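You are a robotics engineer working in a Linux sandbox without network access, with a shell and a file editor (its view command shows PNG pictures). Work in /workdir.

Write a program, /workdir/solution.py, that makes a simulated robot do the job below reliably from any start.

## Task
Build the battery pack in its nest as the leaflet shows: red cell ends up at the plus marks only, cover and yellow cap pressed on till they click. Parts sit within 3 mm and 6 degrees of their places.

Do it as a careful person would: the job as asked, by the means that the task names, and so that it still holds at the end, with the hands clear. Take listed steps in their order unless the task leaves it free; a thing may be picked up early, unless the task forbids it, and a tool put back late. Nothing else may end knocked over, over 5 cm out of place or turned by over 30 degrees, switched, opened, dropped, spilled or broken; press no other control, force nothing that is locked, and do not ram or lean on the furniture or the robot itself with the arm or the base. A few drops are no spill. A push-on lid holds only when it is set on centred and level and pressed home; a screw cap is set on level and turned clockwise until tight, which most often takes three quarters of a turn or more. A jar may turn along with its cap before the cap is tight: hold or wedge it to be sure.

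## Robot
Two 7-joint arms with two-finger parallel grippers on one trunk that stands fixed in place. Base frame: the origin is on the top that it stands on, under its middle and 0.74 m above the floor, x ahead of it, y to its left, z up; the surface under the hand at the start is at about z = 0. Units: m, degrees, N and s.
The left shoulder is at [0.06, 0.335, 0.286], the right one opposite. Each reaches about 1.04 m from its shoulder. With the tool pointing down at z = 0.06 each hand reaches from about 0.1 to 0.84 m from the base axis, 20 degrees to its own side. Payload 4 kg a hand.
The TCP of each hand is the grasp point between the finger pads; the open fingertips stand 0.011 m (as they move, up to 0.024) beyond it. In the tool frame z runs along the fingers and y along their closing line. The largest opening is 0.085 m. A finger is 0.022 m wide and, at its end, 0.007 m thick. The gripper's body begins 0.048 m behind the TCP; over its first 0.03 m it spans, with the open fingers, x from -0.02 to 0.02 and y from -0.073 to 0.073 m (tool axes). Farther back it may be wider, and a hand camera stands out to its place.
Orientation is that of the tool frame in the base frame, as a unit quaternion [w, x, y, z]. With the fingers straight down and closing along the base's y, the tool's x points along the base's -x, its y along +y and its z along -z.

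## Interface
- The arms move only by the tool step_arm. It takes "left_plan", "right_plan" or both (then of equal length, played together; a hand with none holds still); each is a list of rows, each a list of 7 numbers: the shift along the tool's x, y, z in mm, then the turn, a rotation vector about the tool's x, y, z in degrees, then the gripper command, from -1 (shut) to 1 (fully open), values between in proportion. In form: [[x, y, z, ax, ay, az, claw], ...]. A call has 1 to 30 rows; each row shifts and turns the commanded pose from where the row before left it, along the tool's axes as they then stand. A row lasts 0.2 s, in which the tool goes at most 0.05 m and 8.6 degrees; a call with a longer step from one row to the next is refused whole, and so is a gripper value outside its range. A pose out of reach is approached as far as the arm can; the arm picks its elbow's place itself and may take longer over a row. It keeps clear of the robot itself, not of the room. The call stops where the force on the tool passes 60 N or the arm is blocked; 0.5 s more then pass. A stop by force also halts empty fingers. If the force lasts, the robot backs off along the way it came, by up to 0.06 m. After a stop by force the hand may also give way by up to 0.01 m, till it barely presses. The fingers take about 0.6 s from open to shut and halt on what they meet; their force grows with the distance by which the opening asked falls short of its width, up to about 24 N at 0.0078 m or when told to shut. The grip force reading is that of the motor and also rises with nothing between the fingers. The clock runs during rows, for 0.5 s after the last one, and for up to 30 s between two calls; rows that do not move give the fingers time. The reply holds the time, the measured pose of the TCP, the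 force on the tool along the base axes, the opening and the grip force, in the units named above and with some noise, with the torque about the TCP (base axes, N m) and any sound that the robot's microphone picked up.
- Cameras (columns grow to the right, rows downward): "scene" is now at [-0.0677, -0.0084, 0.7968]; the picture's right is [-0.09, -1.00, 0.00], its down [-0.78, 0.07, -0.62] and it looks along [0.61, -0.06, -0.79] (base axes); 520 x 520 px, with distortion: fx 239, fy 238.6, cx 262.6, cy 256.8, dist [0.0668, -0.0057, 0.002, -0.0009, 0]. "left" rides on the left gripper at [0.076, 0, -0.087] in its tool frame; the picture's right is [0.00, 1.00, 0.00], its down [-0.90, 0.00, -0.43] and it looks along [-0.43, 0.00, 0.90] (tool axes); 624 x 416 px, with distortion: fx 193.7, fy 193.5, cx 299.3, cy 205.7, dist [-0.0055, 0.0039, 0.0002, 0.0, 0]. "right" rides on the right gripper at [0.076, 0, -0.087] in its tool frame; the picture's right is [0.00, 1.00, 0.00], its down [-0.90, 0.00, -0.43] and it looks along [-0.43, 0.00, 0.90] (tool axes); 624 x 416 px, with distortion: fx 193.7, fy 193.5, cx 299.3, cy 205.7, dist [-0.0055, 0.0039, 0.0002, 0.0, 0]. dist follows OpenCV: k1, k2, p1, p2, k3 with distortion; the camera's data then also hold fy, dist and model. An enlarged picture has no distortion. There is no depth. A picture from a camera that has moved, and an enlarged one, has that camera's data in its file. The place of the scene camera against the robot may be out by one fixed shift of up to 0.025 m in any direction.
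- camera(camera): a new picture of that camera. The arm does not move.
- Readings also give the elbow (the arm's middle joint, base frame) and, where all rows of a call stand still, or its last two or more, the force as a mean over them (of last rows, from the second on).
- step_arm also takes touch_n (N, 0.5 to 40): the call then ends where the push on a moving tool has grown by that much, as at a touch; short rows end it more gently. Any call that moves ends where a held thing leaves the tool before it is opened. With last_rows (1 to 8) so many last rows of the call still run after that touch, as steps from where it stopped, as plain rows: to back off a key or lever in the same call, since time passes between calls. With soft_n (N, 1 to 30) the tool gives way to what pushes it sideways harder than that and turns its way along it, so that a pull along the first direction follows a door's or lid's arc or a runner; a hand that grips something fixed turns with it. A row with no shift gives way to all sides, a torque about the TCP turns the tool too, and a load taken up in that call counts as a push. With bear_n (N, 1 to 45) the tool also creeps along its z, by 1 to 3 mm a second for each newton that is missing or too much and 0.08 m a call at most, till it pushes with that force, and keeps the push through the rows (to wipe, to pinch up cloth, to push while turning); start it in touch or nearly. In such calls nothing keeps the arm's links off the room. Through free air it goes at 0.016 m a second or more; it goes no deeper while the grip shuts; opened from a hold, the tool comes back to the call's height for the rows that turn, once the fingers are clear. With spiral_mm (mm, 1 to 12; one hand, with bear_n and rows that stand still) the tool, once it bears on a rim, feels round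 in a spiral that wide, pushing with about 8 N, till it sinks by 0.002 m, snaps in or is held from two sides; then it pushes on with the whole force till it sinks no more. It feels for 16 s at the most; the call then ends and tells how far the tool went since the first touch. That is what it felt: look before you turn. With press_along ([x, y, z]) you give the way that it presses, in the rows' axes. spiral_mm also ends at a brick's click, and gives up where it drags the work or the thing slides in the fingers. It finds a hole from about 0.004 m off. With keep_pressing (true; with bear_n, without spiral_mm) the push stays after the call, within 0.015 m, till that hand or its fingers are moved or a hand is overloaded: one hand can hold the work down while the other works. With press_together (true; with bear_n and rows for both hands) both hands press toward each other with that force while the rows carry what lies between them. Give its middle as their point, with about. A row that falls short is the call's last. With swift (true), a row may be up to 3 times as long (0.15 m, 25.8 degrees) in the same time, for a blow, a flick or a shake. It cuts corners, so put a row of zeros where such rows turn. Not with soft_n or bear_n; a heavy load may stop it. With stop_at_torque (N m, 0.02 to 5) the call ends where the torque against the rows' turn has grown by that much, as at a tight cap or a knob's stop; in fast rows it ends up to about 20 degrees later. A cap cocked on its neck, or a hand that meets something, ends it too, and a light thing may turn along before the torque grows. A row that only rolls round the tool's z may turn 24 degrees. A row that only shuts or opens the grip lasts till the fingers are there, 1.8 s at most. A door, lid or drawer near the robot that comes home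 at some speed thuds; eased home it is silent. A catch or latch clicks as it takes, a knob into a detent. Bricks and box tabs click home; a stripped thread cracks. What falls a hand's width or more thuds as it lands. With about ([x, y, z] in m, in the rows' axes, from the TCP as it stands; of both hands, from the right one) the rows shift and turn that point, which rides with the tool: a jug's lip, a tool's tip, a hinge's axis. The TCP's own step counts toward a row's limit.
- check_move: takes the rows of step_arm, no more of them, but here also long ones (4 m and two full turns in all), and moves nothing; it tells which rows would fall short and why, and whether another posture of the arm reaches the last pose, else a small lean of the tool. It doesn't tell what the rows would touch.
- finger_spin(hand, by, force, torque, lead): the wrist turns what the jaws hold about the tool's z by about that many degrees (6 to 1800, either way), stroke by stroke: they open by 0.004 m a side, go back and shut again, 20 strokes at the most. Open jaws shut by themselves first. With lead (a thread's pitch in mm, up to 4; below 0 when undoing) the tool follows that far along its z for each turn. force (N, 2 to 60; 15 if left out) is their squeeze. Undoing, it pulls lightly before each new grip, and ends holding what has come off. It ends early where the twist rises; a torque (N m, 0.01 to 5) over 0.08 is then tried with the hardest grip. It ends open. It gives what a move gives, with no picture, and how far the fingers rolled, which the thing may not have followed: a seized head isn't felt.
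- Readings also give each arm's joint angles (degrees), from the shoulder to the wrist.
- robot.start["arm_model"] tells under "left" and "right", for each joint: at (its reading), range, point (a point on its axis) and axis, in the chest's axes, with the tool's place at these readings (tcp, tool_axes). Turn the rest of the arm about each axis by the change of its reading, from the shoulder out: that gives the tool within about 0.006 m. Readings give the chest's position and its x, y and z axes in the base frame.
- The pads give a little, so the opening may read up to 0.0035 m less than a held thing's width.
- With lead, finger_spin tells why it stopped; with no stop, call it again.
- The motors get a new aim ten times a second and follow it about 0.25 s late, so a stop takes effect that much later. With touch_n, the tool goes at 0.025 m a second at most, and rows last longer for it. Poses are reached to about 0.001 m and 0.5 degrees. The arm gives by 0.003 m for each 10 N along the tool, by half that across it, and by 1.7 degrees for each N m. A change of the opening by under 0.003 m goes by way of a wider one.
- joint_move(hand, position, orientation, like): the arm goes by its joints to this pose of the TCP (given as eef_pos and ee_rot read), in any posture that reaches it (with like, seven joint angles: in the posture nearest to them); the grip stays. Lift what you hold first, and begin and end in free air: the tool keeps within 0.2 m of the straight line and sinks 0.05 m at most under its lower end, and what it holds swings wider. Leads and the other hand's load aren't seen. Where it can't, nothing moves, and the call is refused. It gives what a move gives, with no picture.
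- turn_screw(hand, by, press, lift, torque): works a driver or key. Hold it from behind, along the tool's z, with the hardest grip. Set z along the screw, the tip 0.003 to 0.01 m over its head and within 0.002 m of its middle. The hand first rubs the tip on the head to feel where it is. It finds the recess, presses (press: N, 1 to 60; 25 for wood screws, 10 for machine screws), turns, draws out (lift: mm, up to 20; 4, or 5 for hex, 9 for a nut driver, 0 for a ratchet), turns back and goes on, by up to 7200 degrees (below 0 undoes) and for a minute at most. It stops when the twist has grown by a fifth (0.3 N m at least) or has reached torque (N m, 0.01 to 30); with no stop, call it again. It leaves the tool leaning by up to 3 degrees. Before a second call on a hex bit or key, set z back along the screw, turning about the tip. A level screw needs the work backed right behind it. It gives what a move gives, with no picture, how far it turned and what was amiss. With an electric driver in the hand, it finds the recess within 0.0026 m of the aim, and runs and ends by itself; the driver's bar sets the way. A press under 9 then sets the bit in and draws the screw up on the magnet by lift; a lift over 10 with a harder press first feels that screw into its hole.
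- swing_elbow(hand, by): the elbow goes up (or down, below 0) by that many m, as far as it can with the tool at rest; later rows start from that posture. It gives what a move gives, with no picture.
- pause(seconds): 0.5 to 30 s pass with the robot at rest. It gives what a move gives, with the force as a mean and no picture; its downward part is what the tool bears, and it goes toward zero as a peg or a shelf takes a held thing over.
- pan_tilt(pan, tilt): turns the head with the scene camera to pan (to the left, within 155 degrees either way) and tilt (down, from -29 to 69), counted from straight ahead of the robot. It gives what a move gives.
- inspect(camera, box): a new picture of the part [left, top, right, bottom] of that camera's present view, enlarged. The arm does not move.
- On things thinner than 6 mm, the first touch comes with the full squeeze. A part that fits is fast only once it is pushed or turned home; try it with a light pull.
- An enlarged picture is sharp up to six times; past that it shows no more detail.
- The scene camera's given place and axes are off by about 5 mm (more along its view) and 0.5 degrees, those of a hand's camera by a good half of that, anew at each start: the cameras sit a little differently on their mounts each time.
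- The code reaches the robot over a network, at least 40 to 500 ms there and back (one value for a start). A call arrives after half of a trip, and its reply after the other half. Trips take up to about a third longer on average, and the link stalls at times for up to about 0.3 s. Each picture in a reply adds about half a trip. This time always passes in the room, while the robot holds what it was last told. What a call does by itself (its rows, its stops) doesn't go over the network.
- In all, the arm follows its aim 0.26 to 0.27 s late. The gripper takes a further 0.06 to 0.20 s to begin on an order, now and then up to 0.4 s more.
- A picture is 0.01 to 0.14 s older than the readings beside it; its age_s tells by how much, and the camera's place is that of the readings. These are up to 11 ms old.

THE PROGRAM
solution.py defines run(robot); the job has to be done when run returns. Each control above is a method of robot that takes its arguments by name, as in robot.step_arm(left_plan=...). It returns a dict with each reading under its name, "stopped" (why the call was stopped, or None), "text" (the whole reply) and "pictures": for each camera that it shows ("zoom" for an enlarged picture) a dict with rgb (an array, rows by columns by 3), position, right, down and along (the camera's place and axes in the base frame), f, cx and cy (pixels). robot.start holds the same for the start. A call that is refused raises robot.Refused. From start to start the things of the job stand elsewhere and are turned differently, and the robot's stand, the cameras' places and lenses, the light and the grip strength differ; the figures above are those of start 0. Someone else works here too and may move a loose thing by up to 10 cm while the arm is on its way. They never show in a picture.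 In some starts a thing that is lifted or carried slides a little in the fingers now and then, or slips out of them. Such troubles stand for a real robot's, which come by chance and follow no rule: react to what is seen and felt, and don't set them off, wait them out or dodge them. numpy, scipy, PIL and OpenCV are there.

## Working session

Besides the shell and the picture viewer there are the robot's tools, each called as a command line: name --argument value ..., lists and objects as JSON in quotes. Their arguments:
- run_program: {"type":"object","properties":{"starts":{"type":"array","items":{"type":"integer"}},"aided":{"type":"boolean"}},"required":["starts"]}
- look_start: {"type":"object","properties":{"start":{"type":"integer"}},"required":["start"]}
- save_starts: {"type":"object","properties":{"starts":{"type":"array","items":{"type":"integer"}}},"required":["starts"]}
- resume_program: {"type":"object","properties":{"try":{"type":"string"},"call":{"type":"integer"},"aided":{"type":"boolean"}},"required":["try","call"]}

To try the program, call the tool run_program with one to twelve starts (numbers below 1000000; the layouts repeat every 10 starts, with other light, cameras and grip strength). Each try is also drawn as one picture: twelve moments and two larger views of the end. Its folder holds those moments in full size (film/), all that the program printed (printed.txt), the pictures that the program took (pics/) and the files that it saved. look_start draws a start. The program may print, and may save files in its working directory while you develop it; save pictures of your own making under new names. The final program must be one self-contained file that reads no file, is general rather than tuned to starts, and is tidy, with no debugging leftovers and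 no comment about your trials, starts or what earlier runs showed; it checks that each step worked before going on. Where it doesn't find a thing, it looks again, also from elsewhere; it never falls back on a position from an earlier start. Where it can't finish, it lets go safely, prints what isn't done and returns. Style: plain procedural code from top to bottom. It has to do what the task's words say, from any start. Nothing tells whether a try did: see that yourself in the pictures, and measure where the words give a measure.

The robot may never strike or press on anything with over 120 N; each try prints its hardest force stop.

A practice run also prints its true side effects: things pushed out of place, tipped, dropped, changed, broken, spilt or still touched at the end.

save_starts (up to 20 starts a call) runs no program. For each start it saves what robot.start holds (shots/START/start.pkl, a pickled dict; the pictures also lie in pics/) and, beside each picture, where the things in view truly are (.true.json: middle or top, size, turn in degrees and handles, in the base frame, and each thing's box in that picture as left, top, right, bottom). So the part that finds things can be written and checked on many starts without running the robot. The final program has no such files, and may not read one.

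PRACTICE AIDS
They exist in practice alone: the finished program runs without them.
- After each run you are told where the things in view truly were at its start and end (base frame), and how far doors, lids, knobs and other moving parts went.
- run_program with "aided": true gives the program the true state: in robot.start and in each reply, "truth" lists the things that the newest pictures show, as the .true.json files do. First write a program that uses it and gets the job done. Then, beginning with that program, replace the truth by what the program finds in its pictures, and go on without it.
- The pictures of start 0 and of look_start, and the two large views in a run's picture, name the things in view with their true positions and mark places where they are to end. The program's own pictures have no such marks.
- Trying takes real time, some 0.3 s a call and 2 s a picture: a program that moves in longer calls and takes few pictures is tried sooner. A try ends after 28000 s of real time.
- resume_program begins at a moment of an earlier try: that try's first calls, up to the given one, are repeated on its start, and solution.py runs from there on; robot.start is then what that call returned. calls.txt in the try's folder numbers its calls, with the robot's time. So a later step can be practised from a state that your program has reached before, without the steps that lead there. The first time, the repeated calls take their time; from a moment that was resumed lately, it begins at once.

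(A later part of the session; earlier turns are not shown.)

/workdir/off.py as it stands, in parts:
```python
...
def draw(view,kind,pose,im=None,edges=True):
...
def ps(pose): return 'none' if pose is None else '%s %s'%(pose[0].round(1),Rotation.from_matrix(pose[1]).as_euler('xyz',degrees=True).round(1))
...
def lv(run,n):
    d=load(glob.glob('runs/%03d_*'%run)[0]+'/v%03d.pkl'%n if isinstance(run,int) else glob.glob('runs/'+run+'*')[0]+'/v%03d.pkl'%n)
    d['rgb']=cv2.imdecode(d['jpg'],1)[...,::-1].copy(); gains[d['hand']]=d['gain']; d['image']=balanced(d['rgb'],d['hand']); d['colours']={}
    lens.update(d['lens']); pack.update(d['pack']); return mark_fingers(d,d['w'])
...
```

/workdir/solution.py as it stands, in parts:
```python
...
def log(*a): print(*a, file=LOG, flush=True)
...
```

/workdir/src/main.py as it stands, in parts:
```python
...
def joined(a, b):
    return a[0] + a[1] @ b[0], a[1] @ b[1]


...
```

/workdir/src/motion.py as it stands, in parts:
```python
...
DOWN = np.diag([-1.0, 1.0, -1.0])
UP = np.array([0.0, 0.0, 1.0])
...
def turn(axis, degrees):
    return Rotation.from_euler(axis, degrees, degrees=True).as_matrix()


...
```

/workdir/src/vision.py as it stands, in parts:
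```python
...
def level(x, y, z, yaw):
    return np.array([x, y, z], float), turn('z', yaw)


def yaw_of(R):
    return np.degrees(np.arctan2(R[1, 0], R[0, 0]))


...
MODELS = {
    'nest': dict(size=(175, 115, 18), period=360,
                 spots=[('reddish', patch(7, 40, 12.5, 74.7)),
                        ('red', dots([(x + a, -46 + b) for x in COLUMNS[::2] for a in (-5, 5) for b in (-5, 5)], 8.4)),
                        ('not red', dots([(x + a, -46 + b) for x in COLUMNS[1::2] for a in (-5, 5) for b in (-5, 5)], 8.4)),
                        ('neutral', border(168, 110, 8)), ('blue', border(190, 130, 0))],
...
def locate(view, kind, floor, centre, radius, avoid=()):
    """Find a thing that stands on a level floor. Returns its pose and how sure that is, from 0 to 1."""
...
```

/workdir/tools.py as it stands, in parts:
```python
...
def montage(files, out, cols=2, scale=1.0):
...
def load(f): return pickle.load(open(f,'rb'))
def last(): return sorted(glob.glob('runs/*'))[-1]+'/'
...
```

run_program --starts '[20,21,22,23,24,25,26,27,28,29]' --aided true

```text
start 20: the program ran to its end; ended at 609 s after 372 calls; force stops 0; side effects: none; picture: runs/018_start20/film.png
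truly, at the start (base frame, m): pack shell middle [0.387, -0.227, 0.012], turned 84.0 degrees; pack cell middle [0.462, -0.216, 0.039], turned 90.0 degrees; pack cell middle [0.462, -0.3, 0.039], turned 90.0 degrees; pack cell middle [0.462, -0.258, 0.039], turned 90.0 degrees; pack cell middle [0.462, -0.342, 0.039], turned 90.0 degrees; pack cell middle [0.462, -0.384, 0.039], turned 90.0 degrees; pack cell middle [0.508, -0.258, 0.039], turned 90.0 degrees; pack cell middle [0.508, -0.216, 0.039], turned 90.0 degrees; pack cell middle [0.508, -0.3, 0.039], turned 90.0 degrees; pack cell middle [0.508, -0.342, 0.039], turned 90.0 degrees; pack cell middle [0.508, -0.384, 0.039], turned 90.0 degrees; cell frame middle [0.355, -0.433, 0.008], turned 55.0 degrees; narrow bus plate middle [0.524, 0.086, 0.012], turned 86.0 degrees; wide bus plate middle [0.528, 0.138, 0.012], turned 86.0 degrees; wide bus plate middle [0.532, 0.198, 0.012], turned 86.0 degrees; protection board middle [0.4, 0.163, 0.011], turned 76.0 degrees
truly, at the end (base frame, m): pack shell middle [0.425, -0.05, 0.02], turned 90.0 degrees; pack cell middle [0.413, -0.093, 0.043], turned 90.0 degrees; pack cell middle [0.412, -0.05, 0.043], turned 90.0 degrees; pack cell middle [0.437, -0.071, 0.043], turned 90.0 degrees; pack cell middle [0.437, -0.029, 0.043], turned 90.0 degrees; pack cell middle [0.412, -0.007, 0.043], turned 90.0 degrees; pack cell middle [0.438, -0.092, 0.043], turned 90.0 degrees; pack cell middle [0.413, -0.071, 0.043], turned 91.0 degrees; pack cell middle [0.413, -0.028, 0.043], turned 90.0 degrees; pack cell middle [0.437, -0.049, 0.043], turned 90.0 degrees; pack cell middle [0.437, -0.007, 0.043], turned 91.0 degrees; cell frame middle [0.425, -0.05, 0.074], turned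 90.0 degrees; narrow bus plate middle [0.425, -0.092, 0.085], turned 90.0 degrees; wide bus plate middle [0.425, -0.06, 0.085], turned 90.0 degrees; wide bus plate middle [0.425, -0.018, 0.085], turned 90.0 degrees; protection board middle [0.425, -0.049, 0.092], turned 90.0 degrees

start 21: the program ran to its end; ended at 721 s after 379 calls; force stops 0; side effects: none; picture: runs/018_start21/film.png
truly, at the start (base frame, m): pack shell middle [0.389, -0.217, 0.012], turned 107.0 degrees; pack cell middle [0.462, -0.216, 0.039], turned 90.0 degrees; pack cell middle [0.462, -0.3, 0.039], turned 90.0 degrees; pack cell middle [0.462, -0.258, 0.039], turned 90.0 degrees; pack cell middle [0.462, -0.342, 0.039], turned 90.0 degrees; pack cell middle [0.462, -0.384, 0.039], turned 90.0 degrees; pack cell middle [0.508, -0.258, 0.039], turned 90.0 degrees; pack cell middle [0.508, -0.216, 0.039], turned 90.0 degrees; pack cell middle [0.508, -0.3, 0.039], turned 90.0 degrees; pack cell middle [0.508, -0.342, 0.039], turned 90.0 degrees; pack cell middle [0.508, -0.384, 0.039], turned 90.0 degrees; cell frame middle [0.285, -0.274, 0.008], turned 93.0 degrees; narrow bus plate middle [0.562, 0.079, 0.012], turned 91.0 degrees; wide bus plate middle [0.561, 0.131, 0.012], turned 91.0 degrees; wide bus plate middle [0.56, 0.192, 0.012], turned 91.0 degrees; protection board middle [0.404, 0.148, 0.011], turned 65.0 degrees
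truly, at the end (base frame, m): pack shell middle [0.425, -0.049, 0.02], turned 90.0 degrees; pack cell middle [0.413, -0.093, 0.043], turned 90.0 degrees; pack cell middle [0.413, -0.049, 0.043], turned 94.0 degrees; pack cell middle [0.438, -0.071, 0.043], turned 77.0 degrees; pack cell middle [0.438, -0.028, 0.043], turned 89.0 degrees; pack cell middle [0.413, -0.007, 0.043], turned 91.0 degrees; pack cell middle [0.438, -0.093, 0.043], turned 83.0 degrees; pack cell middle [0.413, -0.071, 0.043], turned 90.0 degrees; pack cell middle [0.412, -0.028, 0.043], turned 102.0 degrees; pack cell middle [0.437, -0.049, 0.043], turned 90.0 degrees; pack cell middle [0.438, -0.006, 0.043], turned 90.0 degrees; cell frame middle [0.425, -0.049, 0.074], turned 90.0 degrees; narrow bus plate middle [0.426, -0.092, 0.085], turned 90.0 degrees; wide bus plate middle [0.426, -0.06, 0.085], turned 90.0 degrees; wide bus plate middle [0.425, -0.017, 0.085], turned 90.0 degrees; protection board middle [0.425, -0.05, 0.092], turned 90.0 degrees

start 22: the program ran to its end; ended at 394 s after 233 calls; force stops 0; side effects: none; picture: runs/018_start22/film.png
truly, at the start (base frame, m): pack shell middle [0.382, -0.235, 0.012], turned 107.0 degrees; pack cell middle [0.462, -0.216, 0.039], turned 90.0 degrees; pack cell middle [0.462, -0.3, 0.039], turned 90.0 degrees; pack cell middle [0.462, -0.258, 0.039], turned 90.0 degrees; pack cell middle [0.462, -0.342, 0.039], turned 90.0 degrees; pack cell middle [0.462, -0.384, 0.039], turned 90.0 degrees; pack cell middle [0.508, -0.258, 0.039], turned 90.0 degrees; pack cell middle [0.508, -0.216, 0.039], turned 90.0 degrees; pack cell middle [0.508, -0.3, 0.039], turned 90.0 degrees; pack cell middle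 [0.508, -0.342, 0.039], turned 90.0 degrees; pack cell middle [0.508, -0.384, 0.039], turned 90.0 degrees; cell frame middle [0.336, -0.385, 0.008], turned 101.0 degrees; narrow bus plate middle [0.472, 0.159, 0.012], turned 72.0 degrees; wide bus plate middle [0.489, 0.208, 0.012], turned 72.0 degrees; wide bus plate middle [0.508, 0.266, 0.012], turned 72.0 degrees; protection board middle [0.362, 0.177, 0.011], turned 90.0 degrees
truly, at the end (base frame, m): pack shell middle [0.425, -0.05, 0.02], turned 90.0 degrees; pack cell middle [0.413, -0.093, 0.043], turned 90.0 degrees; pack cell middle [0.412, -0.05, 0.043], turned 90.0 degrees; pack cell middle [0.437, -0.071, 0.043], turned 91.0 degrees; pack cell middle [0.438, -0.028, 0.043], turned 91.0 degrees; pack cell middle [0.413, -0.007, 0.043], turned 91.0 degrees; pack cell middle [0.437, -0.093, 0.043], turned 90.0 degrees; pack cell middle [0.413, -0.071, 0.043], turned 90.0 degrees; pack cell middle [0.412, -0.029, 0.043], turned 91.0 degrees; pack cell middle [0.437, -0.049, 0.043], turned 90.0 degrees; pack cell middle [0.437, -0.007, 0.043], turned 90.0 degrees; cell frame middle [0.425, -0.05, 0.074], turned 90.0 degrees; narrow bus plate middle [0.472, 0.159, 0.012], turned 72.0 degrees; wide bus plate middle [0.489, 0.208, 0.012], turned 72.0 degrees; wide bus plate middle [0.508, 0.266, 0.012], turned 72.0 degrees; protection board middle [0.362, 0.177, 0.011], turned 90.0 degrees
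Not finished: the fingers met something beside the narrow plate

start 23: the program ran to its end; ended at 666 s after 407 calls; force stops 0; side effects: none; picture: runs/018_start23/film.png
truly, at the start (base frame, m): pack shell middle [0.35, -0.228, 0.012], turned 101.0 degrees; pack cell middle [0.462, -0.216, 0.039], turned 90.0 degrees; pack cell middle [0.462, -0.3, 0.039], turned 90.0 degrees; pack cell middle [0.462, -0.258, 0.039], turned 90.0 degrees; pack cell middle [0.462, -0.342, 0.039], turned 90.0 degrees; pack cell middle [0.462, -0.384, 0.039], turned 90.0 degrees; pack cell middle [0.508, -0.258, 0.039], turned 90.0 degrees; pack cell middle [0.508, -0.216, 0.039], turned 90.0 degrees; pack cell middle [0.508, -0.3, 0.039], turned 90.0 degrees; pack cell middle [0.508, -0.342, 0.039], turned 90.0 degrees; pack cell middle [0.508, -0.384, 0.039], turned 90.0 degrees; cell frame middle [0.327, -0.415, 0.008], turned 122.0 degrees; narrow bus plate middle [0.56, 0.082, 0.012], turned 98.0 degrees; wide bus plate middle [0.552, 0.133, 0.012], turned 98.0 degrees; wide bus plate middle [0.543, 0.193, 0.012], turned 98.0 degrees; protection board middle [0.37, 0.169, 0.011], turned 79.0 degrees
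truly, at the end (base frame, m): pack shell middle [0.425, -0.05, 0.02], turned 90.0 degrees; pack cell middle [0.413, -0.093, 0.043], turned 91.0 degrees; pack cell middle [0.413, -0.05, 0.043], turned 90.0 degrees; pack cell middle [0.438, -0.071, 0.043], turned 90.0 degrees; pack cell middle [0.438, -0.028, 0.043], turned 90.0 degrees; pack cell middle [0.413, -0.007, 0.043], turned 90.0 degrees; pack cell middle [0.438, -0.092, 0.043], turned 90.0 degrees; pack cell middle [0.413, -0.071, 0.043], turned 90.0 degrees; pack cell middle [0.413, -0.028, 0.043], turned 90.0 degrees; pack cell middle [0.438, -0.049, 0.043], turned 91.0 degrees; pack cell middle [0.438, -0.006, 0.043], turned 90.0 degrees; cell frame middle [0.426, -0.05, 0.074], turned 90.0 degrees; narrow bus plate middle [0.426, -0.093, 0.085], turned 90.0 degrees; wide bus plate middle [0.426, -0.06, 0.085], turned 90.0 degrees; wide bus plate middle [0.426, -0.019, 0.085], turned 90.0 degrees; protection board middle [0.427, -0.051, 0.092], turned 91.0 degrees

start 24: the program ran to its end; ended at 343 s after 206 calls; force stops 0; side effects: none; picture: runs/018_start24/film.png
truly, at the start (base frame, m): pack shell middle [0.386, -0.237, 0.012], turned 83.0 degrees; pack cell middle [0.462, -0.216, 0.039], turned 90.0 degrees; pack cell middle [0.462, -0.3, 0.039], turned 90.0 degrees; pack cell middle [0.462, -0.258, 0.039], turned 90.0 degrees; pack cell middle [0.462, -0.342, 0.039], turned 90.0 degrees; pack cell middle [0.462, -0.384, 0.039], turned 90.0 degrees; pack cell middle [0.508, -0.258, 0.039], turned 90.0 degrees; pack cell middle [0.508, -0.216, 0.039], turned 90.0 degrees; pack cell middle [0.508, -0.3, 0.039], turned 90.0 degrees; pack cell middle [0.508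, -0.342, 0.039], turned 90.0 degrees; pack cell middle [0.508, -0.384, 0.039], turned 90.0 degrees; cell frame middle [0.252, -0.367, 0.008], turned 93.0 degrees; narrow bus plate middle [0.55, 0.006, 0.012], turned 91.0 degrees; wide bus plate middle [0.549, 0.058, 0.012], turned 91.0 degrees; wide bus plate middle [0.549, 0.119, 0.012], turned 91.0 degrees; protection board middle [0.408, 0.138, 0.011], turned 86.0 degrees
truly, at the end (base frame, m): pack shell middle [0.425, -0.05, 0.02], turned 90.0 degrees; pack cell middle [0.412, -0.093, 0.043], turned 89.0 degrees; pack cell middle [0.412, -0.05, 0.043], turned 90.0 degrees; pack cell middle [0.437, -0.071, 0.043], turned 91.0 degrees; pack cell middle [0.437, -0.029, 0.043], turned 90.0 degrees; pack cell middle [0.413, -0.007, 0.043], turned 90.0 degrees; pack cell middle [0.437, -0.093, 0.043], turned 90.0 degrees; pack cell middle [0.412, -0.071, 0.043], turned 91.0 degrees; pack cell middle [0.412, -0.028, 0.043], turned 90.0 degrees; pack cell middle [0.437, -0.049, 0.043], turned 90.0 degrees; pack cell middle [0.438, -0.007, 0.043], turned 90.0 degrees; cell frame middle [0.252, -0.367, 0.008], turned 93.0 degrees; narrow bus plate middle [0.55, 0.006, 0.012], turned 91.0 degrees; wide bus plate middle [0.549, 0.058, 0.012], turned 91.0 degrees; wide bus plate middle [0.549, 0.119, 0.012], turned 91.0 degrees; protection board middle [0.408, 0.138, 0.011], turned 86.0 degrees
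Not finished: the right hand fell short of its goal

start 25: the program ran to its end; ended at 101 s after 42 calls; force stops 0; side effects: none; picture: runs/018_start25/film.png
truly, at the start (base frame, m): pack shell middle [0.375, -0.123, 0.012], turned 98.0 degrees; pack cell middle [0.462, -0.116, 0.039], turned 90.0 degrees; pack cell middle [0.462, -0.2, 0.039], turned 90.0 degrees; pack cell middle [0.462, -0.158, 0.039], turned 90.0 degrees; pack cell middle [0.462, -0.242, 0.039], turned 90.0 degrees; pack cell middle [0.462, -0.284, 0.039], turned 90.0 degrees; pack cell middle [0.508, -0.158, 0.039], turned 90.0 degrees; pack cell middle [0.508, -0.116, 0.039], turned 90.0 degrees; pack cell middle [0.508, -0.2, 0.039], turned 90.0 degrees; pack cell middle [0.508, -0.242, 0.039], turned 90.0 degrees; pack cell middle [0.508, -0.284, 0.039], turned 90.0 degrees; cell frame middle [0.326, -0.311, 0.008], turned 77.0 degrees; narrow bus plate middle [0.558, 0.243, 0.012], turned 97.0 degrees; wide bus plate middle [0.552, 0.294, 0.012], turned 97.0 degrees; wide bus plate middle [0.544, 0.355, 0.012], turned 97.0 degrees; protection board middle [0.367, 0.227, 0.011], turned 77.0 degrees
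truly, at the end (base frame, m): pack shell middle [0.381, -0.12, 0.012], turned 102.0 degrees; pack cell middle [0.462, -0.116, 0.039], turned 90.0 degrees; pack cell middle [0.462, -0.2, 0.039], turned 90.0 degrees; pack cell middle [0.462, -0.158, 0.039], turned 90.0 degrees; pack cell middle [0.462, -0.242, 0.039], turned 90.0 degrees; pack cell middle [0.462, -0.284, 0.039], turned 90.0 degrees; pack cell middle [0.508, -0.158, 0.039], turned 90.0 degrees; pack cell middle [0.508, -0.116, 0.039], turned 90.0 degrees; pack cell middle [0.508, -0.2, 0.039], turned 90.0 degrees; pack cell middle [0.508, -0.242, 0.039], turned 90.0 degrees; pack cell middle [0.508, -0.284, 0.039], turned 90.0 degrees; cell frame middle [0.326, -0.311, 0.008], turned 77.0 degrees; narrow bus plate middle [0.558, 0.243, 0.012], turned 97.0 degrees; wide bus plate middle [0.552, 0.294, 0.012], turned 97.0 degrees; wide bus plate middle [0.544, 0.355, 0.012], turned 97.0 degrees; protection board middle [0.367, 0.227, 0.011], turned 77.0 degrees
Not finished: stopped in row 8 (right hand): the held thing left the tool; the commanded pose is now the measured one

start 26: the program ran to its end; ended at 331 s after 224 calls; force stops 0; side effects: bp cell40 is still touched; picture: runs/018_start26/film.png
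truly, at the start (base frame, m): pack shell middle [0.38, -0.096, 0.012], turned 90.0 degrees; pack cell middle [0.462, -0.116, 0.039], turned 90.0 degrees; pack cell middle [0.462, -0.2, 0.039], turned 90.0 degrees; pack cell middle [0.462, -0.158, 0.039], turned 90.0 degrees; pack cell middle [0.462, -0.242, 0.039], turned 90.0 degrees; pack cell middle [0.462, -0.284, 0.039], turned 90.0 degrees; pack cell middle [0.508, -0.158, 0.039], turned 90.0 degrees; pack cell middle [0.508, -0.116, 0.039], turned 90.0 degrees; pack cell middle [0.508, -0.2, 0.039], turned 90.0 degrees; pack cell middle [0.508, -0.242, 0.039], turned 90.0 degrees; pack cell middle [0.508, -0.284, 0.039], turned 90.0 degrees; cell frame middle [0.367, -0.31, 0.008], turned 90.0 degrees; narrow bus plate middle [0.483, 0.256, 0.012], turned 78.0 degrees; wide bus plate middle [0.494, 0.307, 0.012], turned 78.0 degrees; wide bus plate middle [0.506, 0.367, 0.012], turned 78.0 degrees; protection board middle [0.365, 0.255, 0.011], turned 93.0 degrees
truly, at the end (base frame, m): pack shell middle [0.424, 0.05, 0.02], turned 90.0 degrees; pack cell middle [0.412, 0.007, 0.044], turned 92.0 degrees; pack cell middle [0.412, 0.05, 0.044], turned 101.0 degrees; pack cell middle [0.462, -0.158, 0.039], turned 90.0 degrees; pack cell middle [0.462, -0.242, 0.039], turned 90.0 degrees; pack cell middle [0.462, -0.284, 0.039], turned 90.0 degrees; pack cell middle [0.437, 0.007, 0.044], turned 90.0 degrees; pack cell middle [0.508, -0.116, 0.039], turned 90.0 degrees; pack cell middle [0.508, -0.2, 0.039], turned 90.0 degrees; pack cell middle [0.429, 0.048, 0.118], turned 83.0 degrees; pack cell middle [0.508, -0.284, 0.039], turned 90.0 degrees; cell frame middle [0.367, -0.31, 0.008], turned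 90.0 degrees; narrow bus plate middle [0.483, 0.256, 0.012], turned 78.0 degrees; wide bus plate middle [0.494, 0.307, 0.012], turned 78.0 degrees; wide bus plate middle [0.506, 0.367, 0.012], turned 78.0 degrees; protection board middle [0.365, 0.255, 0.011], turned 93.0 degrees
Not finished: the cell 9 does not go in
n.py", line 603, in park
    travel(robot, hand, np.array([420.0, pack.get('y', 0) + 400 * SIDE[hand], 300.0]), upright(180), 300)
    ~~~~~~^^^^^^^^^^^^^^^^^^^^^^^^^^^^^^^^^^^^^^^^^^^^^^^^^^^^^^^^^^^^^^^^^^^^^^^^^^^^^^^^^^^^^^^^^^^^^^^
  File "solution.py", line 132, in travel
    raise Trouble('the %s hand fell short of its goal' % hand)
<run_path>.Trouble: the right hand fell short of its goal

start 27: the program ran to its end; ended at 709 s after 353 calls; force stops 0; side effects: none; picture: runs/018_start27/film.png
truly, at the start (base frame, m): pack shell middle [0.348, -0.064, 0.012], turned 114.0 degrees; pack cell middle [0.462, -0.116, 0.039], turned 90.0 degrees; pack cell middle [0.462, -0.2, 0.039], turned 90.0 degrees; pack cell middle [0.462, -0.158, 0.039], turned 90.0 degrees; pack cell middle [0.462, -0.242, 0.039], turned 90.0 degrees; pack cell middle [0.462, -0.284, 0.039], turned 90.0 degrees; pack cell middle [0.508, -0.158, 0.039], turned 90.0 degrees; pack cell middle [0.508, -0.116, 0.039], turned 90.0 degrees; pack cell middle [0.508, -0.2, 0.039], turned 90.0 degrees; pack cell middle [0.508, -0.242, 0.039], turned 90.0 degrees; pack cell middle [0.508, -0.284, 0.039], turned 90.0 degrees; cell frame middle [0.289, -0.313, 0.008], turned 79.0 degrees; narrow bus plate middle [0.461, 0.245, 0.012], turned 87.0 degrees; wide bus plate middle [0.463, 0.297, 0.012], turned 87.0 degrees; wide bus plate middle [0.466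, 0.358, 0.012], turned 87.0 degrees; protection board middle [0.328, 0.158, 0.011], turned 97.0 degrees
truly, at the end (base frame, m): pack shell middle [0.425, 0.049, 0.02], turned 90.0 degrees; pack cell middle [0.413, 0.006, 0.043], turned 90.0 degrees; pack cell middle [0.412, 0.05, 0.043], turned 90.0 degrees; pack cell middle [0.437, 0.028, 0.043], turned 90.0 degrees; pack cell middle [0.438, 0.071, 0.043], turned 90.0 degrees; pack cell middle [0.412, 0.092, 0.043], turned 90.0 degrees; pack cell middle [0.437, 0.006, 0.043], turned 90.0 degrees; pack cell middle [0.412, 0.028, 0.043], turned 90.0 degrees; pack cell middle [0.412, 0.071, 0.043], turned 90.0 degrees; pack cell middle [0.437, 0.05, 0.043], turned 91.0 degrees; pack cell middle [0.437, 0.092, 0.043], turned 90.0 degrees; cell frame middle [0.425, 0.049, 0.074], turned 90.0 degrees; narrow bus plate middle [0.425, 0.006, 0.085], turned 90.0 degrees; wide bus plate middle [0.425, 0.039, 0.085], turned 90.0 degrees; wide bus plate middle [0.426, 0.081, 0.085], turned 90.0 degrees; protection board middle [0.426, 0.049, 0.092], turned 90.0 degrees

start 28: the program ran to its end; ended at 232 s after 123 calls; force stops 0; side effects: none; picture: runs/018_start28/film.png
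truly, at the start (base frame, m): pack shell middle [0.384, -0.244, 0.012], turned 74.0 degrees; pack cell middle [0.462, -0.216, 0.039], turned 90.0 degrees; pack cell middle [0.462, -0.3, 0.039], turned 90.0 degrees; pack cell middle [0.462, -0.258, 0.039], turned 90.0 degrees; pack cell middle [0.462, -0.342, 0.039], turned 90.0 degrees; pack cell middle [0.462, -0.384, 0.039], turned 90.0 degrees; pack cell middle [0.508, -0.258, 0.039], turned 90.0 degrees; pack cell middle [0.508, -0.216, 0.039], turned 90.0 degrees; pack cell middle [0.508, -0.3, 0.039], turned 90.0 degrees; pack cell middle [0.508, -0.342, 0.039], turned 90.0 degrees; pack cell middle [0.508, -0.384, 0.039], turned 90.0 degrees; cell frame middle [0.275, -0.351, 0.008], turned 71.0 degrees; narrow bus plate middle [0.562, 0.07, 0.012], turned 113.0 degrees; wide bus plate middle [0.542, 0.118, 0.012], turned 113.0 degrees; wide bus plate middle [0.518, 0.174, 0.012], turned 113.0 degrees; protection board middle [0.365, 0.099, 0.011], turned 83.0 degrees
truly, at the end (base frame, m): pack shell middle [0.424, -0.05, 0.02], turned 90.0 degrees; pack cell middle [0.412, -0.094, 0.044], turned 90.0 degrees; pack cell middle [0.412, -0.05, 0.044], turned 82.0 degrees; pack cell middle [0.462, -0.258, 0.039], turned 90.0 degrees; pack cell middle [0.462, -0.342, 0.039], turned 90.0 degrees; pack cell middle [0.462, -0.383, 0.039], turned 89.0 degrees; pack cell middle [0.437, -0.093, 0.044], turned 91.0 degrees; pack cell middle [0.508, -0.216, 0.039], turned 90.0 degrees; pack cell middle [0.508, -0.3, 0.039], turned 90.0 degrees; pack cell middle [0.436, -0.05, 0.044], turned 95.0 degrees; pack cell middle [0.508, -0.384, 0.039], turned 90.0 degrees; cell frame middle [0.275, -0.351, 0.008],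 turned 71.0 degrees; narrow bus plate middle [0.562, 0.07, 0.012], turned 113.0 degrees; wide bus plate middle [0.542, 0.118, 0.012], turned 113.0 degrees; wide bus plate middle [0.518, 0.174, 0.012], turned 113.0 degrees; protection board middle [0.365, 0.099, 0.011], turned 83.0 degrees
Not finished: stopped in row 2 (right hand): the held thing left the tool; the commanded pose is now the measured one

start 29: the program ran to its end; ended at 110 s after 37 calls; force stops 0; side effects: none; picture: runs/018_start29/film.png
truly, at the start (base frame, m): pack shell middle [0.328, -0.332, 0.012], turned 105.0 degrees; pack cell middle [0.462, -0.316, 0.039], turned 90.0 degrees; pack cell middle [0.462, -0.4, 0.039], turned 90.0 degrees; pack cell middle [0.462, -0.358, 0.039], turned 90.0 degrees; pack cell middle [0.462, -0.442, 0.039], turned 90.0 degrees; pack cell middle [0.462, -0.484, 0.039], turned 90.0 degrees; pack cell middle [0.508, -0.358, 0.039], turned 90.0 degrees; pack cell middle [0.508, -0.316, 0.039], turned 90.0 degrees; pack cell middle [0.508, -0.4, 0.039], turned 90.0 degrees; pack cell middle [0.508, -0.442, 0.039], turned 90.0 degrees; pack cell middle [0.508, -0.484, 0.039], turned 90.0 degrees; cell frame middle [0.336, -0.5, 0.008], turned 59.0 degrees; narrow bus plate middle [0.504, -0.004, 0.012], turned 85.0 degrees; wide bus plate middle [0.508, 0.048, 0.012], turned 85.0 degrees; wide bus plate middle [0.513, 0.109, 0.012], turned 85.0 degrees; protection board middle [0.374, 0.059, 0.011], turned 76.0 degrees
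truly, at the end (base frame, m): pack shell middle [0.239, -0.343, 0.012], turned 101.0 degrees; pack cell middle [0.462, -0.316, 0.039], turned 90.0 degrees; pack cell middle [0.462, -0.4, 0.039], turned 90.0 degrees; pack cell middle [0.462, -0.358, 0.039], turned 90.0 degrees; pack cell middle [0.462, -0.442, 0.039], turned 90.0 degrees; pack cell middle [0.462, -0.484, 0.039], turned 90.0 degrees; pack cell middle [0.508, -0.358, 0.039], turned 90.0 degrees; pack cell middle [0.508, -0.316, 0.039], turned 90.0 degrees; pack cell middle [0.508, -0.4, 0.039], turned 90.0 degrees; pack cell middle [0.508, -0.442, 0.039], turned 90.0 degrees; pack cell middle [0.508, -0.484, 0.039], turned 90.0 degrees; cell frame middle [0.336, -0.5, 0.008], turned 59.0 degrees; narrow bus plate middle [0.504, -0.004, 0.012], turned 85.0 degrees; wide bus plate middle [0.508, 0.048, 0.012], turned 85.0 degrees; wide bus plate middle [0.513, 0.109, 0.012], turned 85.0 degrees; protection board middle [0.374, 0.059, 0.011], turned 76.0 degrees
Not finished: the right hand fell short of its goal
```

```bash
cd /workdir; cat > lg.sh <<'E'
# usage: lg.sh runglob  -> unusual lines
for d in runs/$1; do echo "== $d"; awk '/ call [0-9]+ t /{part=$0} /SLID|>>|END|Trouble|Error|RETRY/{print substr(part,1,16) " |" substr($0,1,190)}' $d/log.txt | grep -v "heard: snap"; done
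E
sh lg.sh '018_*' | uniq | cut -c1-200 | awk '!/start26/ {print}' | head -70
```

```text
== runs/018_start20
cell 7 call 59 t |  hold v24 [ 1.  -0.1 -0.4] [0.  0.6 0. ] 0.75 SLID truth-est [-1.1  0.3 -0.3] tilt 0
cell 3 call 76 t |  hold v28 [ 0.8 -0.1 -0.4] [0.1 0.4 0. ] 0.78 SLID truth-est [-1.3 -0.9 -1. ] tilt 1
cell 9 call 93 t |  hold v32 [ 0.8 -0.1 -0.3] [ 0.1  0.5 -0. ] 0.76 SLID truth-est [-1.2 -0.6 -0.7] tilt 0
cell 8 call 177  |  hold v52 [ 0.9 -0.  -0.4] [0.  0.5 0. ] 0.84 SLID truth-est [-1.5 -0.1 -0.4] tilt 180
cell 4 call 194  |  hold v56 [ 0.7 -0.1 -0.3] [ 0.1  0.4 -0. ] 0.77 SLID truth-est [-0.7 -0.9  0.5] tilt 179
other wide plate |  hold v69 [-0.   0.1 -0.5] [-0.  -1.3 -0.1] 0.87 SLID truth-est [-0.6  0.2 -0.8] tilt 0
cap call 344 t 5 |END 372 609.1 real 1222
== runs/018_start21
cell 7 call 63 t |  hold v24 [ 2.5  0.  -0.9] [ 0.1  1.5 -0.1] 0.72 SLID truth-est [-1.2 -0.1 -0.8] tilt 0
cell 9 call 94 t |  hold v32 [ 9.7 -0.  -5.1] [-0.   5.3 -0. ] 0.75 SLID truth-est [-6.1  0.4 -5.1] tilt 0
cell 9 call 94 t |  hold v33 [ 1.   0.  -0.5] [0.  0.7 0. ] 0.74 SLID truth-est [-7.7  0.3 -4.6] tilt 4
cell 9 call 94 t |  hold v34 [-2.2 -0.2 -7.3] [ 0.1  7.2 -0. ] 0.53 SLID truth-est [-1.2  0.4  8.5] tilt 6
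cell 9 call 94 t |  hold v35 [-6.7 -0.  -8.1] [  0.1 -12.3   0. ] 0.64 SLID truth-est [-2.2 -0.1 -0.4] tilt 14
cell 4 call 205  |  hold v59 [ 1.2 -0.1 -0.5] [0.1 0.7 0. ] 0.78 SLID truth-est [-0.5  0.1  0.1] tilt 179
other wide plate |  hold v72 [-0.3 -0.1 -0.7] [ 0.1 -3.4 -0.1] 0.84 SLID truth-est [-0.1 -0.1 -0.5] tilt 0
other wide plate |  hold v73 [ 0.1 -0.   0.3] [ 0.1  1.3 -0. ] 0.86 SLID truth-est [-0.5  0.4 -0.8] tilt 3
wide plate call  |  hold v77 [-0.2 -0.1 -0.5] [ 0.1 -1.8 -0.1] 0.81 SLID truth-est [-0.7  0.3 -0.3] tilt 0
cap call 354 t 6 |END 379 720.5 real 1332
== runs/018_start22
cell 7 call 62 t |  hold v24 [ 0.8  0.  -0.2] [-0.   0.6  0. ] 0.76 SLID truth-est [-0.7 -0.  -0.2] tilt 0
cell 3 call 79 t |  hold v28 [ 0.9  0.1 -0.4] [-0.1  0.5 -0. ] 0.74 SLID truth-est [-0.7 -0.3  0.2] tilt 0
cell 9 call 96 t |  hold v32 [ 1.2  0.1 -0.4] [-0.1  0.7 -0. ] 0.73 SLID truth-est [-1.   0.4 -0.4] tilt 0
cell 4 call 188  |  hold v56 [ 1.2 -0.1 -0.6] [0.  0.6 0. ] 0.77 SLID truth-est [-0.6  0.1 -1.2] tilt 180
narrow plate cal |END 233 393.5 real 700
== runs/018_start23
cell 1 call 42 t |  hold v19 [ 0.9 -0.  -0.4] [ 0.   0.5 -0. ] 0.77 SLID truth-est [-0.4 -0.3 -0.5] tilt 1
cell 7 call 57 t |  hold v23 [ 0.9  0.  -0.3] [-0.   0.6 -0. ] 0.76 SLID truth-est [-1.1  0.3 -0.1] tilt 0
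cell 9 call 88 t |  hold v31 [ 0.8  0.1 -0.1] [-0.1  0.6  0. ] 0.70 SLID truth-est [-0.2  0.5 -0.1] tilt 1
cell 2 call 150  |  hold v47 [ 1.   0.  -0.4] [-0.   0.6  0. ] 0.75 SLID truth-est [-1.4  0.2 -0.1] tilt 180
cell 4 call 184  |  hold v55 [ 0.9  0.  -0.4] [ 0.   0.6 -0. ] 0.74 SLID truth-est [-0.2 -0.1 -0.3] tilt 180
narrow plate cal |  hold v71 [ 0.   0.  -0.9] [ 0.  -1.6  0. ] 0.86 SLID truth-est [ 0.4  0.5 -0.8] tilt 0
other wide plate |  hold v79 [ 0.1 -0.   0.4] [ 0.1  1.6 -0.1] 0.85 SLID truth-est [-0.1  0.5  1. ] tilt 0
cap call 380 t 6 |END 407 666.0 real 1306
== runs/018_start24
cell 9 call 90 t |  hold v32 [ 1.3  0.  -0.5] [-0.   0.8  0. ] 0.73 SLID truth-est [-1.3  0.1 -0.8] tilt 1
cell 2 call 153  |  hold v48 [ 1.   0.1 -0.4] [-0.1  0.6 -0. ] 0.76 SLID truth-est [-0.6 -0.   0. ] tilt 180
frame call 201 t |END 206 342.6 real 642
== runs/018_start25
shell call 28 t  |    >> call 38 92.0 stopped in row 8 (right hand): the held thing left the tool; the commanded pose is now the measured one
shell call 28 t  |END 42 100.6 real 181
cell 3 call 80 t |  hold v28 [ 1.1 -0.1 -0.6] [ 0.1  0.6 -0. ] 0.76 SLID truth-est [-0.9  0.5 -0.2] tilt 1
cell 9 call 97 t |  hold v32 [ 1.3 -0.  -0.4] [ 0.   0.9 -0. ] 0.71 SLID truth-est [-1.7 -0.8 -0.3] tilt 1
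cell 9 call 97 t |  hold v33 [10.7  0.  -6.6] [0.1 4.6 0.1] 0.72 SLID truth-est [-10.4  -0.1  -6.7] tilt 2
cell 9 call 97 t |  hold v34 [-1.9  0.1  3.1] [-0.1  1.7  0.1] 0.66 SLID truth-est [-5.7 -0.2 -2.8] tilt 1
cell 9 call 97 t |  hold v36 [ 3.6  0.1 -2.5] [-0.   1.5  0.1] 0.65 SLID truth-est [-9.5 -0.2 -5.2] tilt 3
cell 9 call 97 t |  hold v37 [-1.5  0.2 -0.4] [-0.2 -0.3  0.1] 0.64 SLID truth-est [-8.4  0.2 -3.5] tilt 4
cell 9 call 97 t |  hold v38 [ 3.9  0.2 -1.8] [-0.1  3.2  0. ] 0.62 SLID truth-est [-9.5 -0.  -4.7] tilt 0
cell 9 call 97 t |  hold v39 [ 0.9 -0.1  0.3] [ 0.   1.9 -0.1] 0.66 SLID truth-est [-7.7  0.7 -4.3] tilt 1
cell 9 call 97 t |  hold v40 [ 1.3 -0.  -0.4] [ 0.   1.5 -0. ] 0.67 SLID truth-est [-8.4 -0.1 -3.4] tilt 1
cell 9 call 97 t |  hold v44 [ 7.2 -0.2 -5.4] [ 0.1  4.6 -0.1] 0.57 SLID truth-est [-13.    0.   -6.8] tilt 0
cell 9 call 97 t |  hold v45 [1.9 0.1 0.5] [-0.1  5.3 -0. ] 0.59 SLID truth-est [-10.    0.1  -3.8] tilt 3
cell 9 call 97 t |  hold v46 [ 2.8  0.  -1.5] [-0.1  3.8 -0. ] 0.62 SLID truth-est [-9.8 -0.2 -3.5] tilt 1
cell 9 call 97 t |  hold v47 [ 2.7 -0.  -1.9] [-0.1  3.5 -0. ] 0.53 SLID truth-est [-10.8  -0.3  -3.1] tilt 1
cell 9 call 97 t |  hold v48 [ 2.4 -0.1 -1.9] [ 0.   3.1 -0.1] 0.47 SLID truth-est [-10.8   0.4  -2.1] tilt 2
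cell 9 call 97 t |  hold v49 [ 7.4 -0.  -4.1] [-0.1 12.4  0.1] 0.41 SLID truth-est [-11.4   0.5   0.1] tilt 2
cell 9 call 97 t |  hold v50 [12.9  0.2  0.2] [ 0.1  4.  -0.1] 0.23 SLID truth-est [-14.1   0.8  12. ] tilt 1
cell 9 call 97 t |  hold v51 [ 2.1 -0.3  6.8] [-0.1  2.4  0.1] 0.26 SLID truth-est [-6.5 -0.4 18.3] tilt 3
cell 9 call 97 t |    raise Trouble('the %s hand fell short of its goal' % hand)
cell 9 call 97 t |<run_path>.Trouble: the right hand fell short of its goal
cell 9 call 97 t |END 224 331.3 real 660
== runs/018_start27
cell 5 call 106  |  hold v35 [ 0.9 -0.  -0.4] [0.  0.5 0. ] 0.77 SLID truth-est [-1.  -0.  -0.9] tilt 0
cell 10 call 123 |  hold v39 [ 1.   0.1 -0.4] [-0.1  0.6  0. ] 0.77 SLID truth-est [-0.5 -0.6 -0.4] tilt 0
cell 2 call 154  |  hold v47 [ 1.   0.  -0.4] [-0.   0.6 -0. ] 0.77 SLID truth-est [-0.4 -0.2  0.1] tilt 180
cell 4 call 185  |  hold v55 [ 0.8  0.  -0.3] [-0.   0.5  0. ] 0.78 SLID truth-est [0.4 0.1 0.4] tilt 180
narrow plate cal |  hold v64 [ 0.1 -0.1 -1.1] [ 0.1 -2.  -0.1] 0.86 SLID truth-est [-0.5 -0.2 -1. ] tilt 0
cap call 329 t 6 |END 353 708.3 real 1282
== runs/018_start28
cell 7 call 60 t |  hold v24 [ 1.2  0.  -0.4] [-0.1  0.8  0. ] 0.77 SLID truth-est [-0.5  0.2 -0.3] tilt 1
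```

```bash
cd /workdir && for s in 22 24 25 28 29; do echo == $s; tail -7 runs/018_start$s/log.txt | cut -c1-170; done; grep -c "heard: snap" runs/018_*/log.txt; grep -h "after" runs/018_*/log.txt | grep -c True
```

```text
== 22
  inserted [-0.1 -0.  -0.1][-0.2  0.1 -0.1]
  after v61 [1.  0.8 0. ][0.  0.  0.4] 0.51 False
narrow plate call 222 t 373.9
  locate v62 narrow plate [511.5 276.1   4. ][ 0.   0.  71.7] 0.51
  locate v63 narrow plate [511.2 276.1   4. ][ 0.   0.  71.5] 0.54
    stop 229 [511.6 276.9  44.1] [-0.2, 1.0, 0.1] w 0.0125
END 233 393.5 real 700
== 24
  locate v54 minus cell [ 461.9 -341.6    6. ][0. 0. 0.] 0.82
  picked right psi 180 grip [ 0.   0.  76.4] held [-0.7  0.  77.2] w 18.3 f 25.4
  hold v56 [ 0.4 -0.  -0.2] [-0.   0.3  0. ] 0.75  truth-est [ 0.   0.3 -0.3] tilt 180
  inserted [ 0.9 -0.7 13.8][-0.1 -0.2 -0.2]
  after v57 [-0.2  0.1  0. ][   0.     0.  -179.8] 0.80 False
frame call 201 t 329.6
END 206 342.6 real 642
== 25
shell call 28 t 73.3
  locate v13 shell [ 375.2 -122.9    0. ][ 0.  0. 98.] 0.56
  locate v14 shell [ 375.1 -123.2    0. ][ 0.  0. 98.] 0.57
  picked right psi 278 grip [ 0.  0. 33.] held [ 0.5  0.  33.1] w 55.4 f 33.8
    >> call 38 92.0 stopped in row 8 (right hand): the held thing left the tool; the commanded pose is now the measured one
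    stop 38 [397.9 -42.4 131.3] [-1.5, 0.9, 1.3] w 0.0
END 42 100.6 real 181
== 28
  after v33 [-0.7  0.8  0. ][ 0.   0.  -0.1] 0.79 False
cell 5 call 111 t 212.3
  locate v34 plus cell [ 462.3 -384.2    6. ][0. 0. 0.] 0.82
  picked right psi 180 grip [ 0.   0.  74.4] held [ 1.5  0.  75.2] w 18.2 f 20.7
    >> call 119 224.8 stopped in row 2 (right hand): the held thing left the tool; the commanded pose is now the measured one
    stop 119 [ 463.3 -383.7  115.8] [1.3, -0.2, 3.4] w 0.0
END 123 232.2 real 429
== 29
  locate v3 button [417.9 -73.6   4. ][ 0.   0.  93.1] 0.29
  locate v4 button [ 451.  -397.8    4. ][  0.    0.  112.3] 0.22
shell call 28 t 80.1
  locate v13 shell none 0.00
  locate v14 shell [ 238.1 -342.2    0. ][  0.    0.  101.1] 0.64
  locate v14 shell [ 240.2 -342.5    4. ][  0.   0. 101.] 0.68
END 37 109.9 real 172
runs/018_start20/log.txt:2
runs/018_start21/log.txt:2
runs/018_start22/log.txt:0
runs/018_start23/log.txt:2
runs/018_start24/log.txt:0
runs/018_start25/log.txt:0
runs/018_start26/log.txt:0
runs/018_start27/log.txt:2
runs/018_start28/log.txt:0
runs/018_start29/log.txt:0
8
```

```bash
cd /workdir && cat >> off.py <<'E'
import re
NAMES={'pack shell':'shell','pack cell':'cell','cell frame':'frame','narrow bus plate':'narrow plate','wide bus plate':'wide plate','protection board':'board'}
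def things(v):
    T=v['truth']
    return (T['things'] if isinstance(T,dict) else T) or []
def holds(run):
    """kind, reference view, hold views, nominal held pose"""
    out=[]
    for l in open('runs/%s/log.txt'%run):
        m=re.match(r'  locate v(\d+) ([a-z ]+) \[(.*?)\]\[(.*?)\]',l)
        if m: last=(int(m[1]),m[2],level(*np.array(m[3].split(),float),float(m[4].split()[2])))
        m=re.match(r'  picked .* grip \[(.*?)\] held \[(.*?)\]',l)
        if m: out.append(dict(kind=last[1],ref=last[0]+1,pose=last[2],held=np.array(m[2].split(),float),views=[]))
        m=re.match(r'  hold v(\d+)',l)
        if m: out[-1]['views'].append(int(m[1]))
    return out
def nominal(run,h):
    a=lv(run,h['ref']); R=a['tool'][1].T@h['pose'][1]
    yaw=round(yaw_of(R@DOWN)/90)*90
    if 'cell' in h['kind']: yaw=90
    if h['kind']=='spring': yaw=0
    return a,(h['held'],turn('z',yaw)@DOWN)
E
cat > tmp/a.py <<'E'
exec(open('off.py').read())
import os
for run in sorted(os.listdir('runs')):
  if not run.startswith('018'): continue
  for h in holds(run):
    a,held=nominal(run,h)
    for n in h['views'][:3]:
        b=load('runs/%s/v%03d.pkl'%(run,n)); c=joined(joined(b['tool'],held),(UP*MODELS[h['kind']]['size'][2]/2,np.eye(3)))[0]
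        q=min(things(b),key=lambda q:np.linalg.norm(np.array(q['centre'])*1000-c)); d=(np.array(q['centre'])*1000-c)@b['tool'][1]
        if np.linalg.norm(d)>1.9 or 2<=q['tilt']<=178 or n!=h['views'][0]: print(run,n,h['kind'],q['name'],d.round(1),q['tilt'],'tool tilt %.1f'%np.degrees(np.arccos(-b['tool'][1][2,2])))
E
python tmp/a.py
```

```text
018_start20 82 spring wide bus plate [ 9.4  1.1 27.2] 0 tool tilt 0.3
018_start20 86 button wide bus plate [10.5 -0.3 32.2] 0 tool tilt 0.2
018_start20 90 cover protection board [ 0.7 -0.1 67. ] 0 tool tilt 0.1
018_start20 95 cap narrow bus plate [-14.5  -1.9  40.8] 0 tool tilt 0.3
018_start21 33 plus cell pack cell [ 0.1 -0.3 -0.1] 4 tool tilt 4.7
018_start21 34 plus cell pack cell [ -0.9  -0.6 -20.3] 6 tool tilt 6.0
018_start21 73 wide plate wide bus plate [-0.4 -0.5  0.3] 3 tool tilt 3.3
018_start21 86 spring wide bus plate [ 9.9 -1.  26.3] 0 tool tilt nan
018_start21 90 button wide bus plate [11.4 -0.5 32.9] 0 tool tilt 0.3
018_start21 94 cover protection board [ 0.9  0.8 67.8] 0 tool tilt 0.3
018_start21 98 cap protection board [25.6  1.  34.1] 0 tool tilt 0.5
018_start23 59 frame cell frame [3.  0.2 0.3] 0 tool tilt 0.2
018_start23 60 frame cell frame [ 2.8 -0.6  0.7] 0 tool tilt 0.1
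018_start23 61 frame cell frame [3.  0.5 0.6] 0 tool tilt 0.2
018_start23 88 spring wide bus plate [12.2  0.4 28.7] 0 tool tilt 0.0
018_start23 92 button wide bus plate [11.5 -0.1 34. ] 0 tool tilt 0.2
018_start23 96 cover protection board [ 1.5 -0.6 66.4] 0 tool tilt 0.3
018_start23 101 cap protection board [  1.2 -24.7  33.3] 0 tool tilt 0.2
018_start26 33 plus cell pack cell [-1.4  0.2  0. ] 2 tool tilt 1.2
018_start26 34 plus cell pack cell [ 0.6  0.4 -0.3] 1 tool tilt 5.0
018_start27 82 spring wide bus plate [11.  -0.7 26.2] 0 tool tilt 0.0
018_start27 86 button wide bus plate [11.3 -1.4 34.1] 0 tool tilt 0.2
018_start27 90 cover protection board [-0.9 -2.1 66.6] 0 tool tilt 0.1
018_start27 94 cap protection board [  1.7 -25.2  33.5] 0 tool tilt 0.1/workdir/tmp/a.py:10: RuntimeWarning: invalid value encountered in arccos
  if np.linalg.norm(d)>1.9 or 2<=q['tilt']<=178 or n!=h['views'][0]: print(run,n,h['kind'],q['name'],d.round(1),q['tilt'],'tool tilt %.1f'%np.degrees(np.arccos(-b['tool'][1][2,2])))
```

```bash
cd /workdir && grep -n "narrow plate \[" runs/018_start22/log.txt | head -4; grep -A9 "^frame" runs/018_start23/log.txt | cut -c1-150; grep -h "locate v.. frame" runs/01[78]*/log.txt; python - <<'E'
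import pickle,numpy as np
s=pickle.load(open('shots/0/start.pkl','rb'))
m=s['arm_model']['right']; print({k:v for k,v in m.items() if k!='joints'} if isinstance(m,dict) else m)
for j in (m['joints'] if 'joints' in m else []): print(j)
E
cat > tmp/a.py <<'E'
exec(open('off.py').read())
ims=[]
v=lv('018_start22',1); ims.append(v['rgb'])
v=lv('018_start23',57); p,s=locate(v,'frame',0,np.array([327,-415,0]),12); print(ps(p),s); ims.append(draw(v,'frame',p))
montage(ims,'tmp/m.png',2,1.1)
E
python tmp/a.py
```

```text
18:  locate v1 narrow plate [511.1 276.    4. ][ 0.  0. 72.] 0.55
19:  locate v2 narrow plate [472.3 158.9   4. ][ 0.   0.  71.9] 0.46
105:  locate v62 narrow plate [511.5 276.1   4. ][ 0.   0.  71.7] 0.51
106:  locate v63 narrow plate [511.2 276.1   4. ][ 0.   0.  71.5] 0.54
frame call 201 t 344.7
  locate v57 frame [ 328.1 -418.1    0. ][  0.   0. 122.] 0.78
  picked right psi 302 grip [ 0.   0.  25.1] held [ 0.6  0.  25.9] w 50.2 f 21.5
  hold v59 [-0.   0.   0.1] [ 0.1 -0.   0.1] 0.76  truth-est [ 0.1  3.  -0.2] tilt 0
    stop 212 [425.7 -50.8 102. ] [-0.2, -0.4, 0.5] w 0.0502
  hold v60 [-0.1  0.   0.1] [ 0.1 -0.1  0.1] 0.76  truth-est [-0.6  2.8 -0.6] tilt 0
    stop 217 [425.5 -50.5 102.1] [0.3, -0.1, 1.3] w 0.0502
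  hold v61 [-0.   0.1  0.1] [-0.  -0.   0.1] 0.78  truth-est [ 0.5  3.  -0.5] tilt 0
    stop 224 [425.8 -50.6 102. ] [0.1, -0.1, 0.5] w 0.0502
  hold v62 [-0.   0.   0.1] [0.1 0.1 0. ] 0.75  truth-est [-0.3  2.2 -0.7] tilt 0
  locate v47 frame [ 283.8 -274.3    0. ][ 0.   0.  93.2] 0.95
  locate v46 frame [ 327.7 -418.2    0. ][  0.   0. 122.] 0.76
  locate v58 frame [ 354.8 -433.1    0. ][ 0.   0.  55.5] 0.85
  locate v61 frame [ 283.9 -274.4    0. ][ 0.   0.  93.3] 0.93
  locate v58 frame [ 334.9 -385.2    0. ][  0.    0.  100.7] 0.94
  locate v57 frame [ 328.1 -418.1    0. ][  0.   0. 122.] 0.78
  locate v57 frame [ 288.6 -312.4    0. ][ 0.   0.  78.5] 0.90
{'at': [25.5, 33.58, 54.17, 84.24, -27.56, 76.14, -149.27], 'range': [[-175.0, 175.0], [-126.0, 126.0], [-175.0, 175.0], [2.0, 145.0], [-175.0, 175.0], [-117.0, 117.0], [-175.0, 175.0]], 'point': [[0.06, -0.33, -0.1283], [0.0623, -0.3349, 0.0], [0.1701, -0.2905, 0.1753], [0.2774, -0.2352, 0.3477], [0.4538, -0.3332, 0.2951], [0.5423, -0.3855, 0.2699], [0.5427, -0.3854, 0.1024]], 'axis': [[0.0, 0.0, 1.0], [-0.4305, 0.9026, 0.0], [-0.4992, -0.2381, -0.8331], [0.3577, 0.8191, -0.4485], [-0.8353, 0.4954, 0.2385], [0.5103, 0.86, 0.0009], [-0.0014, -0.0002, 1.0]], 'slides': [False, False, False, False, False, False, False], 'tcp': [0.5429, -0.3853, -0.0396], 'tool_axes': [[-1.0, -0.0008, -0.0014], [-0.0008, 1.0, 0.0002], [0.0014, 0.0002, -1.0]]}
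[ 328.1 -418.1    0. ] [  0.   0. 122.] 0.7860490336562648
```

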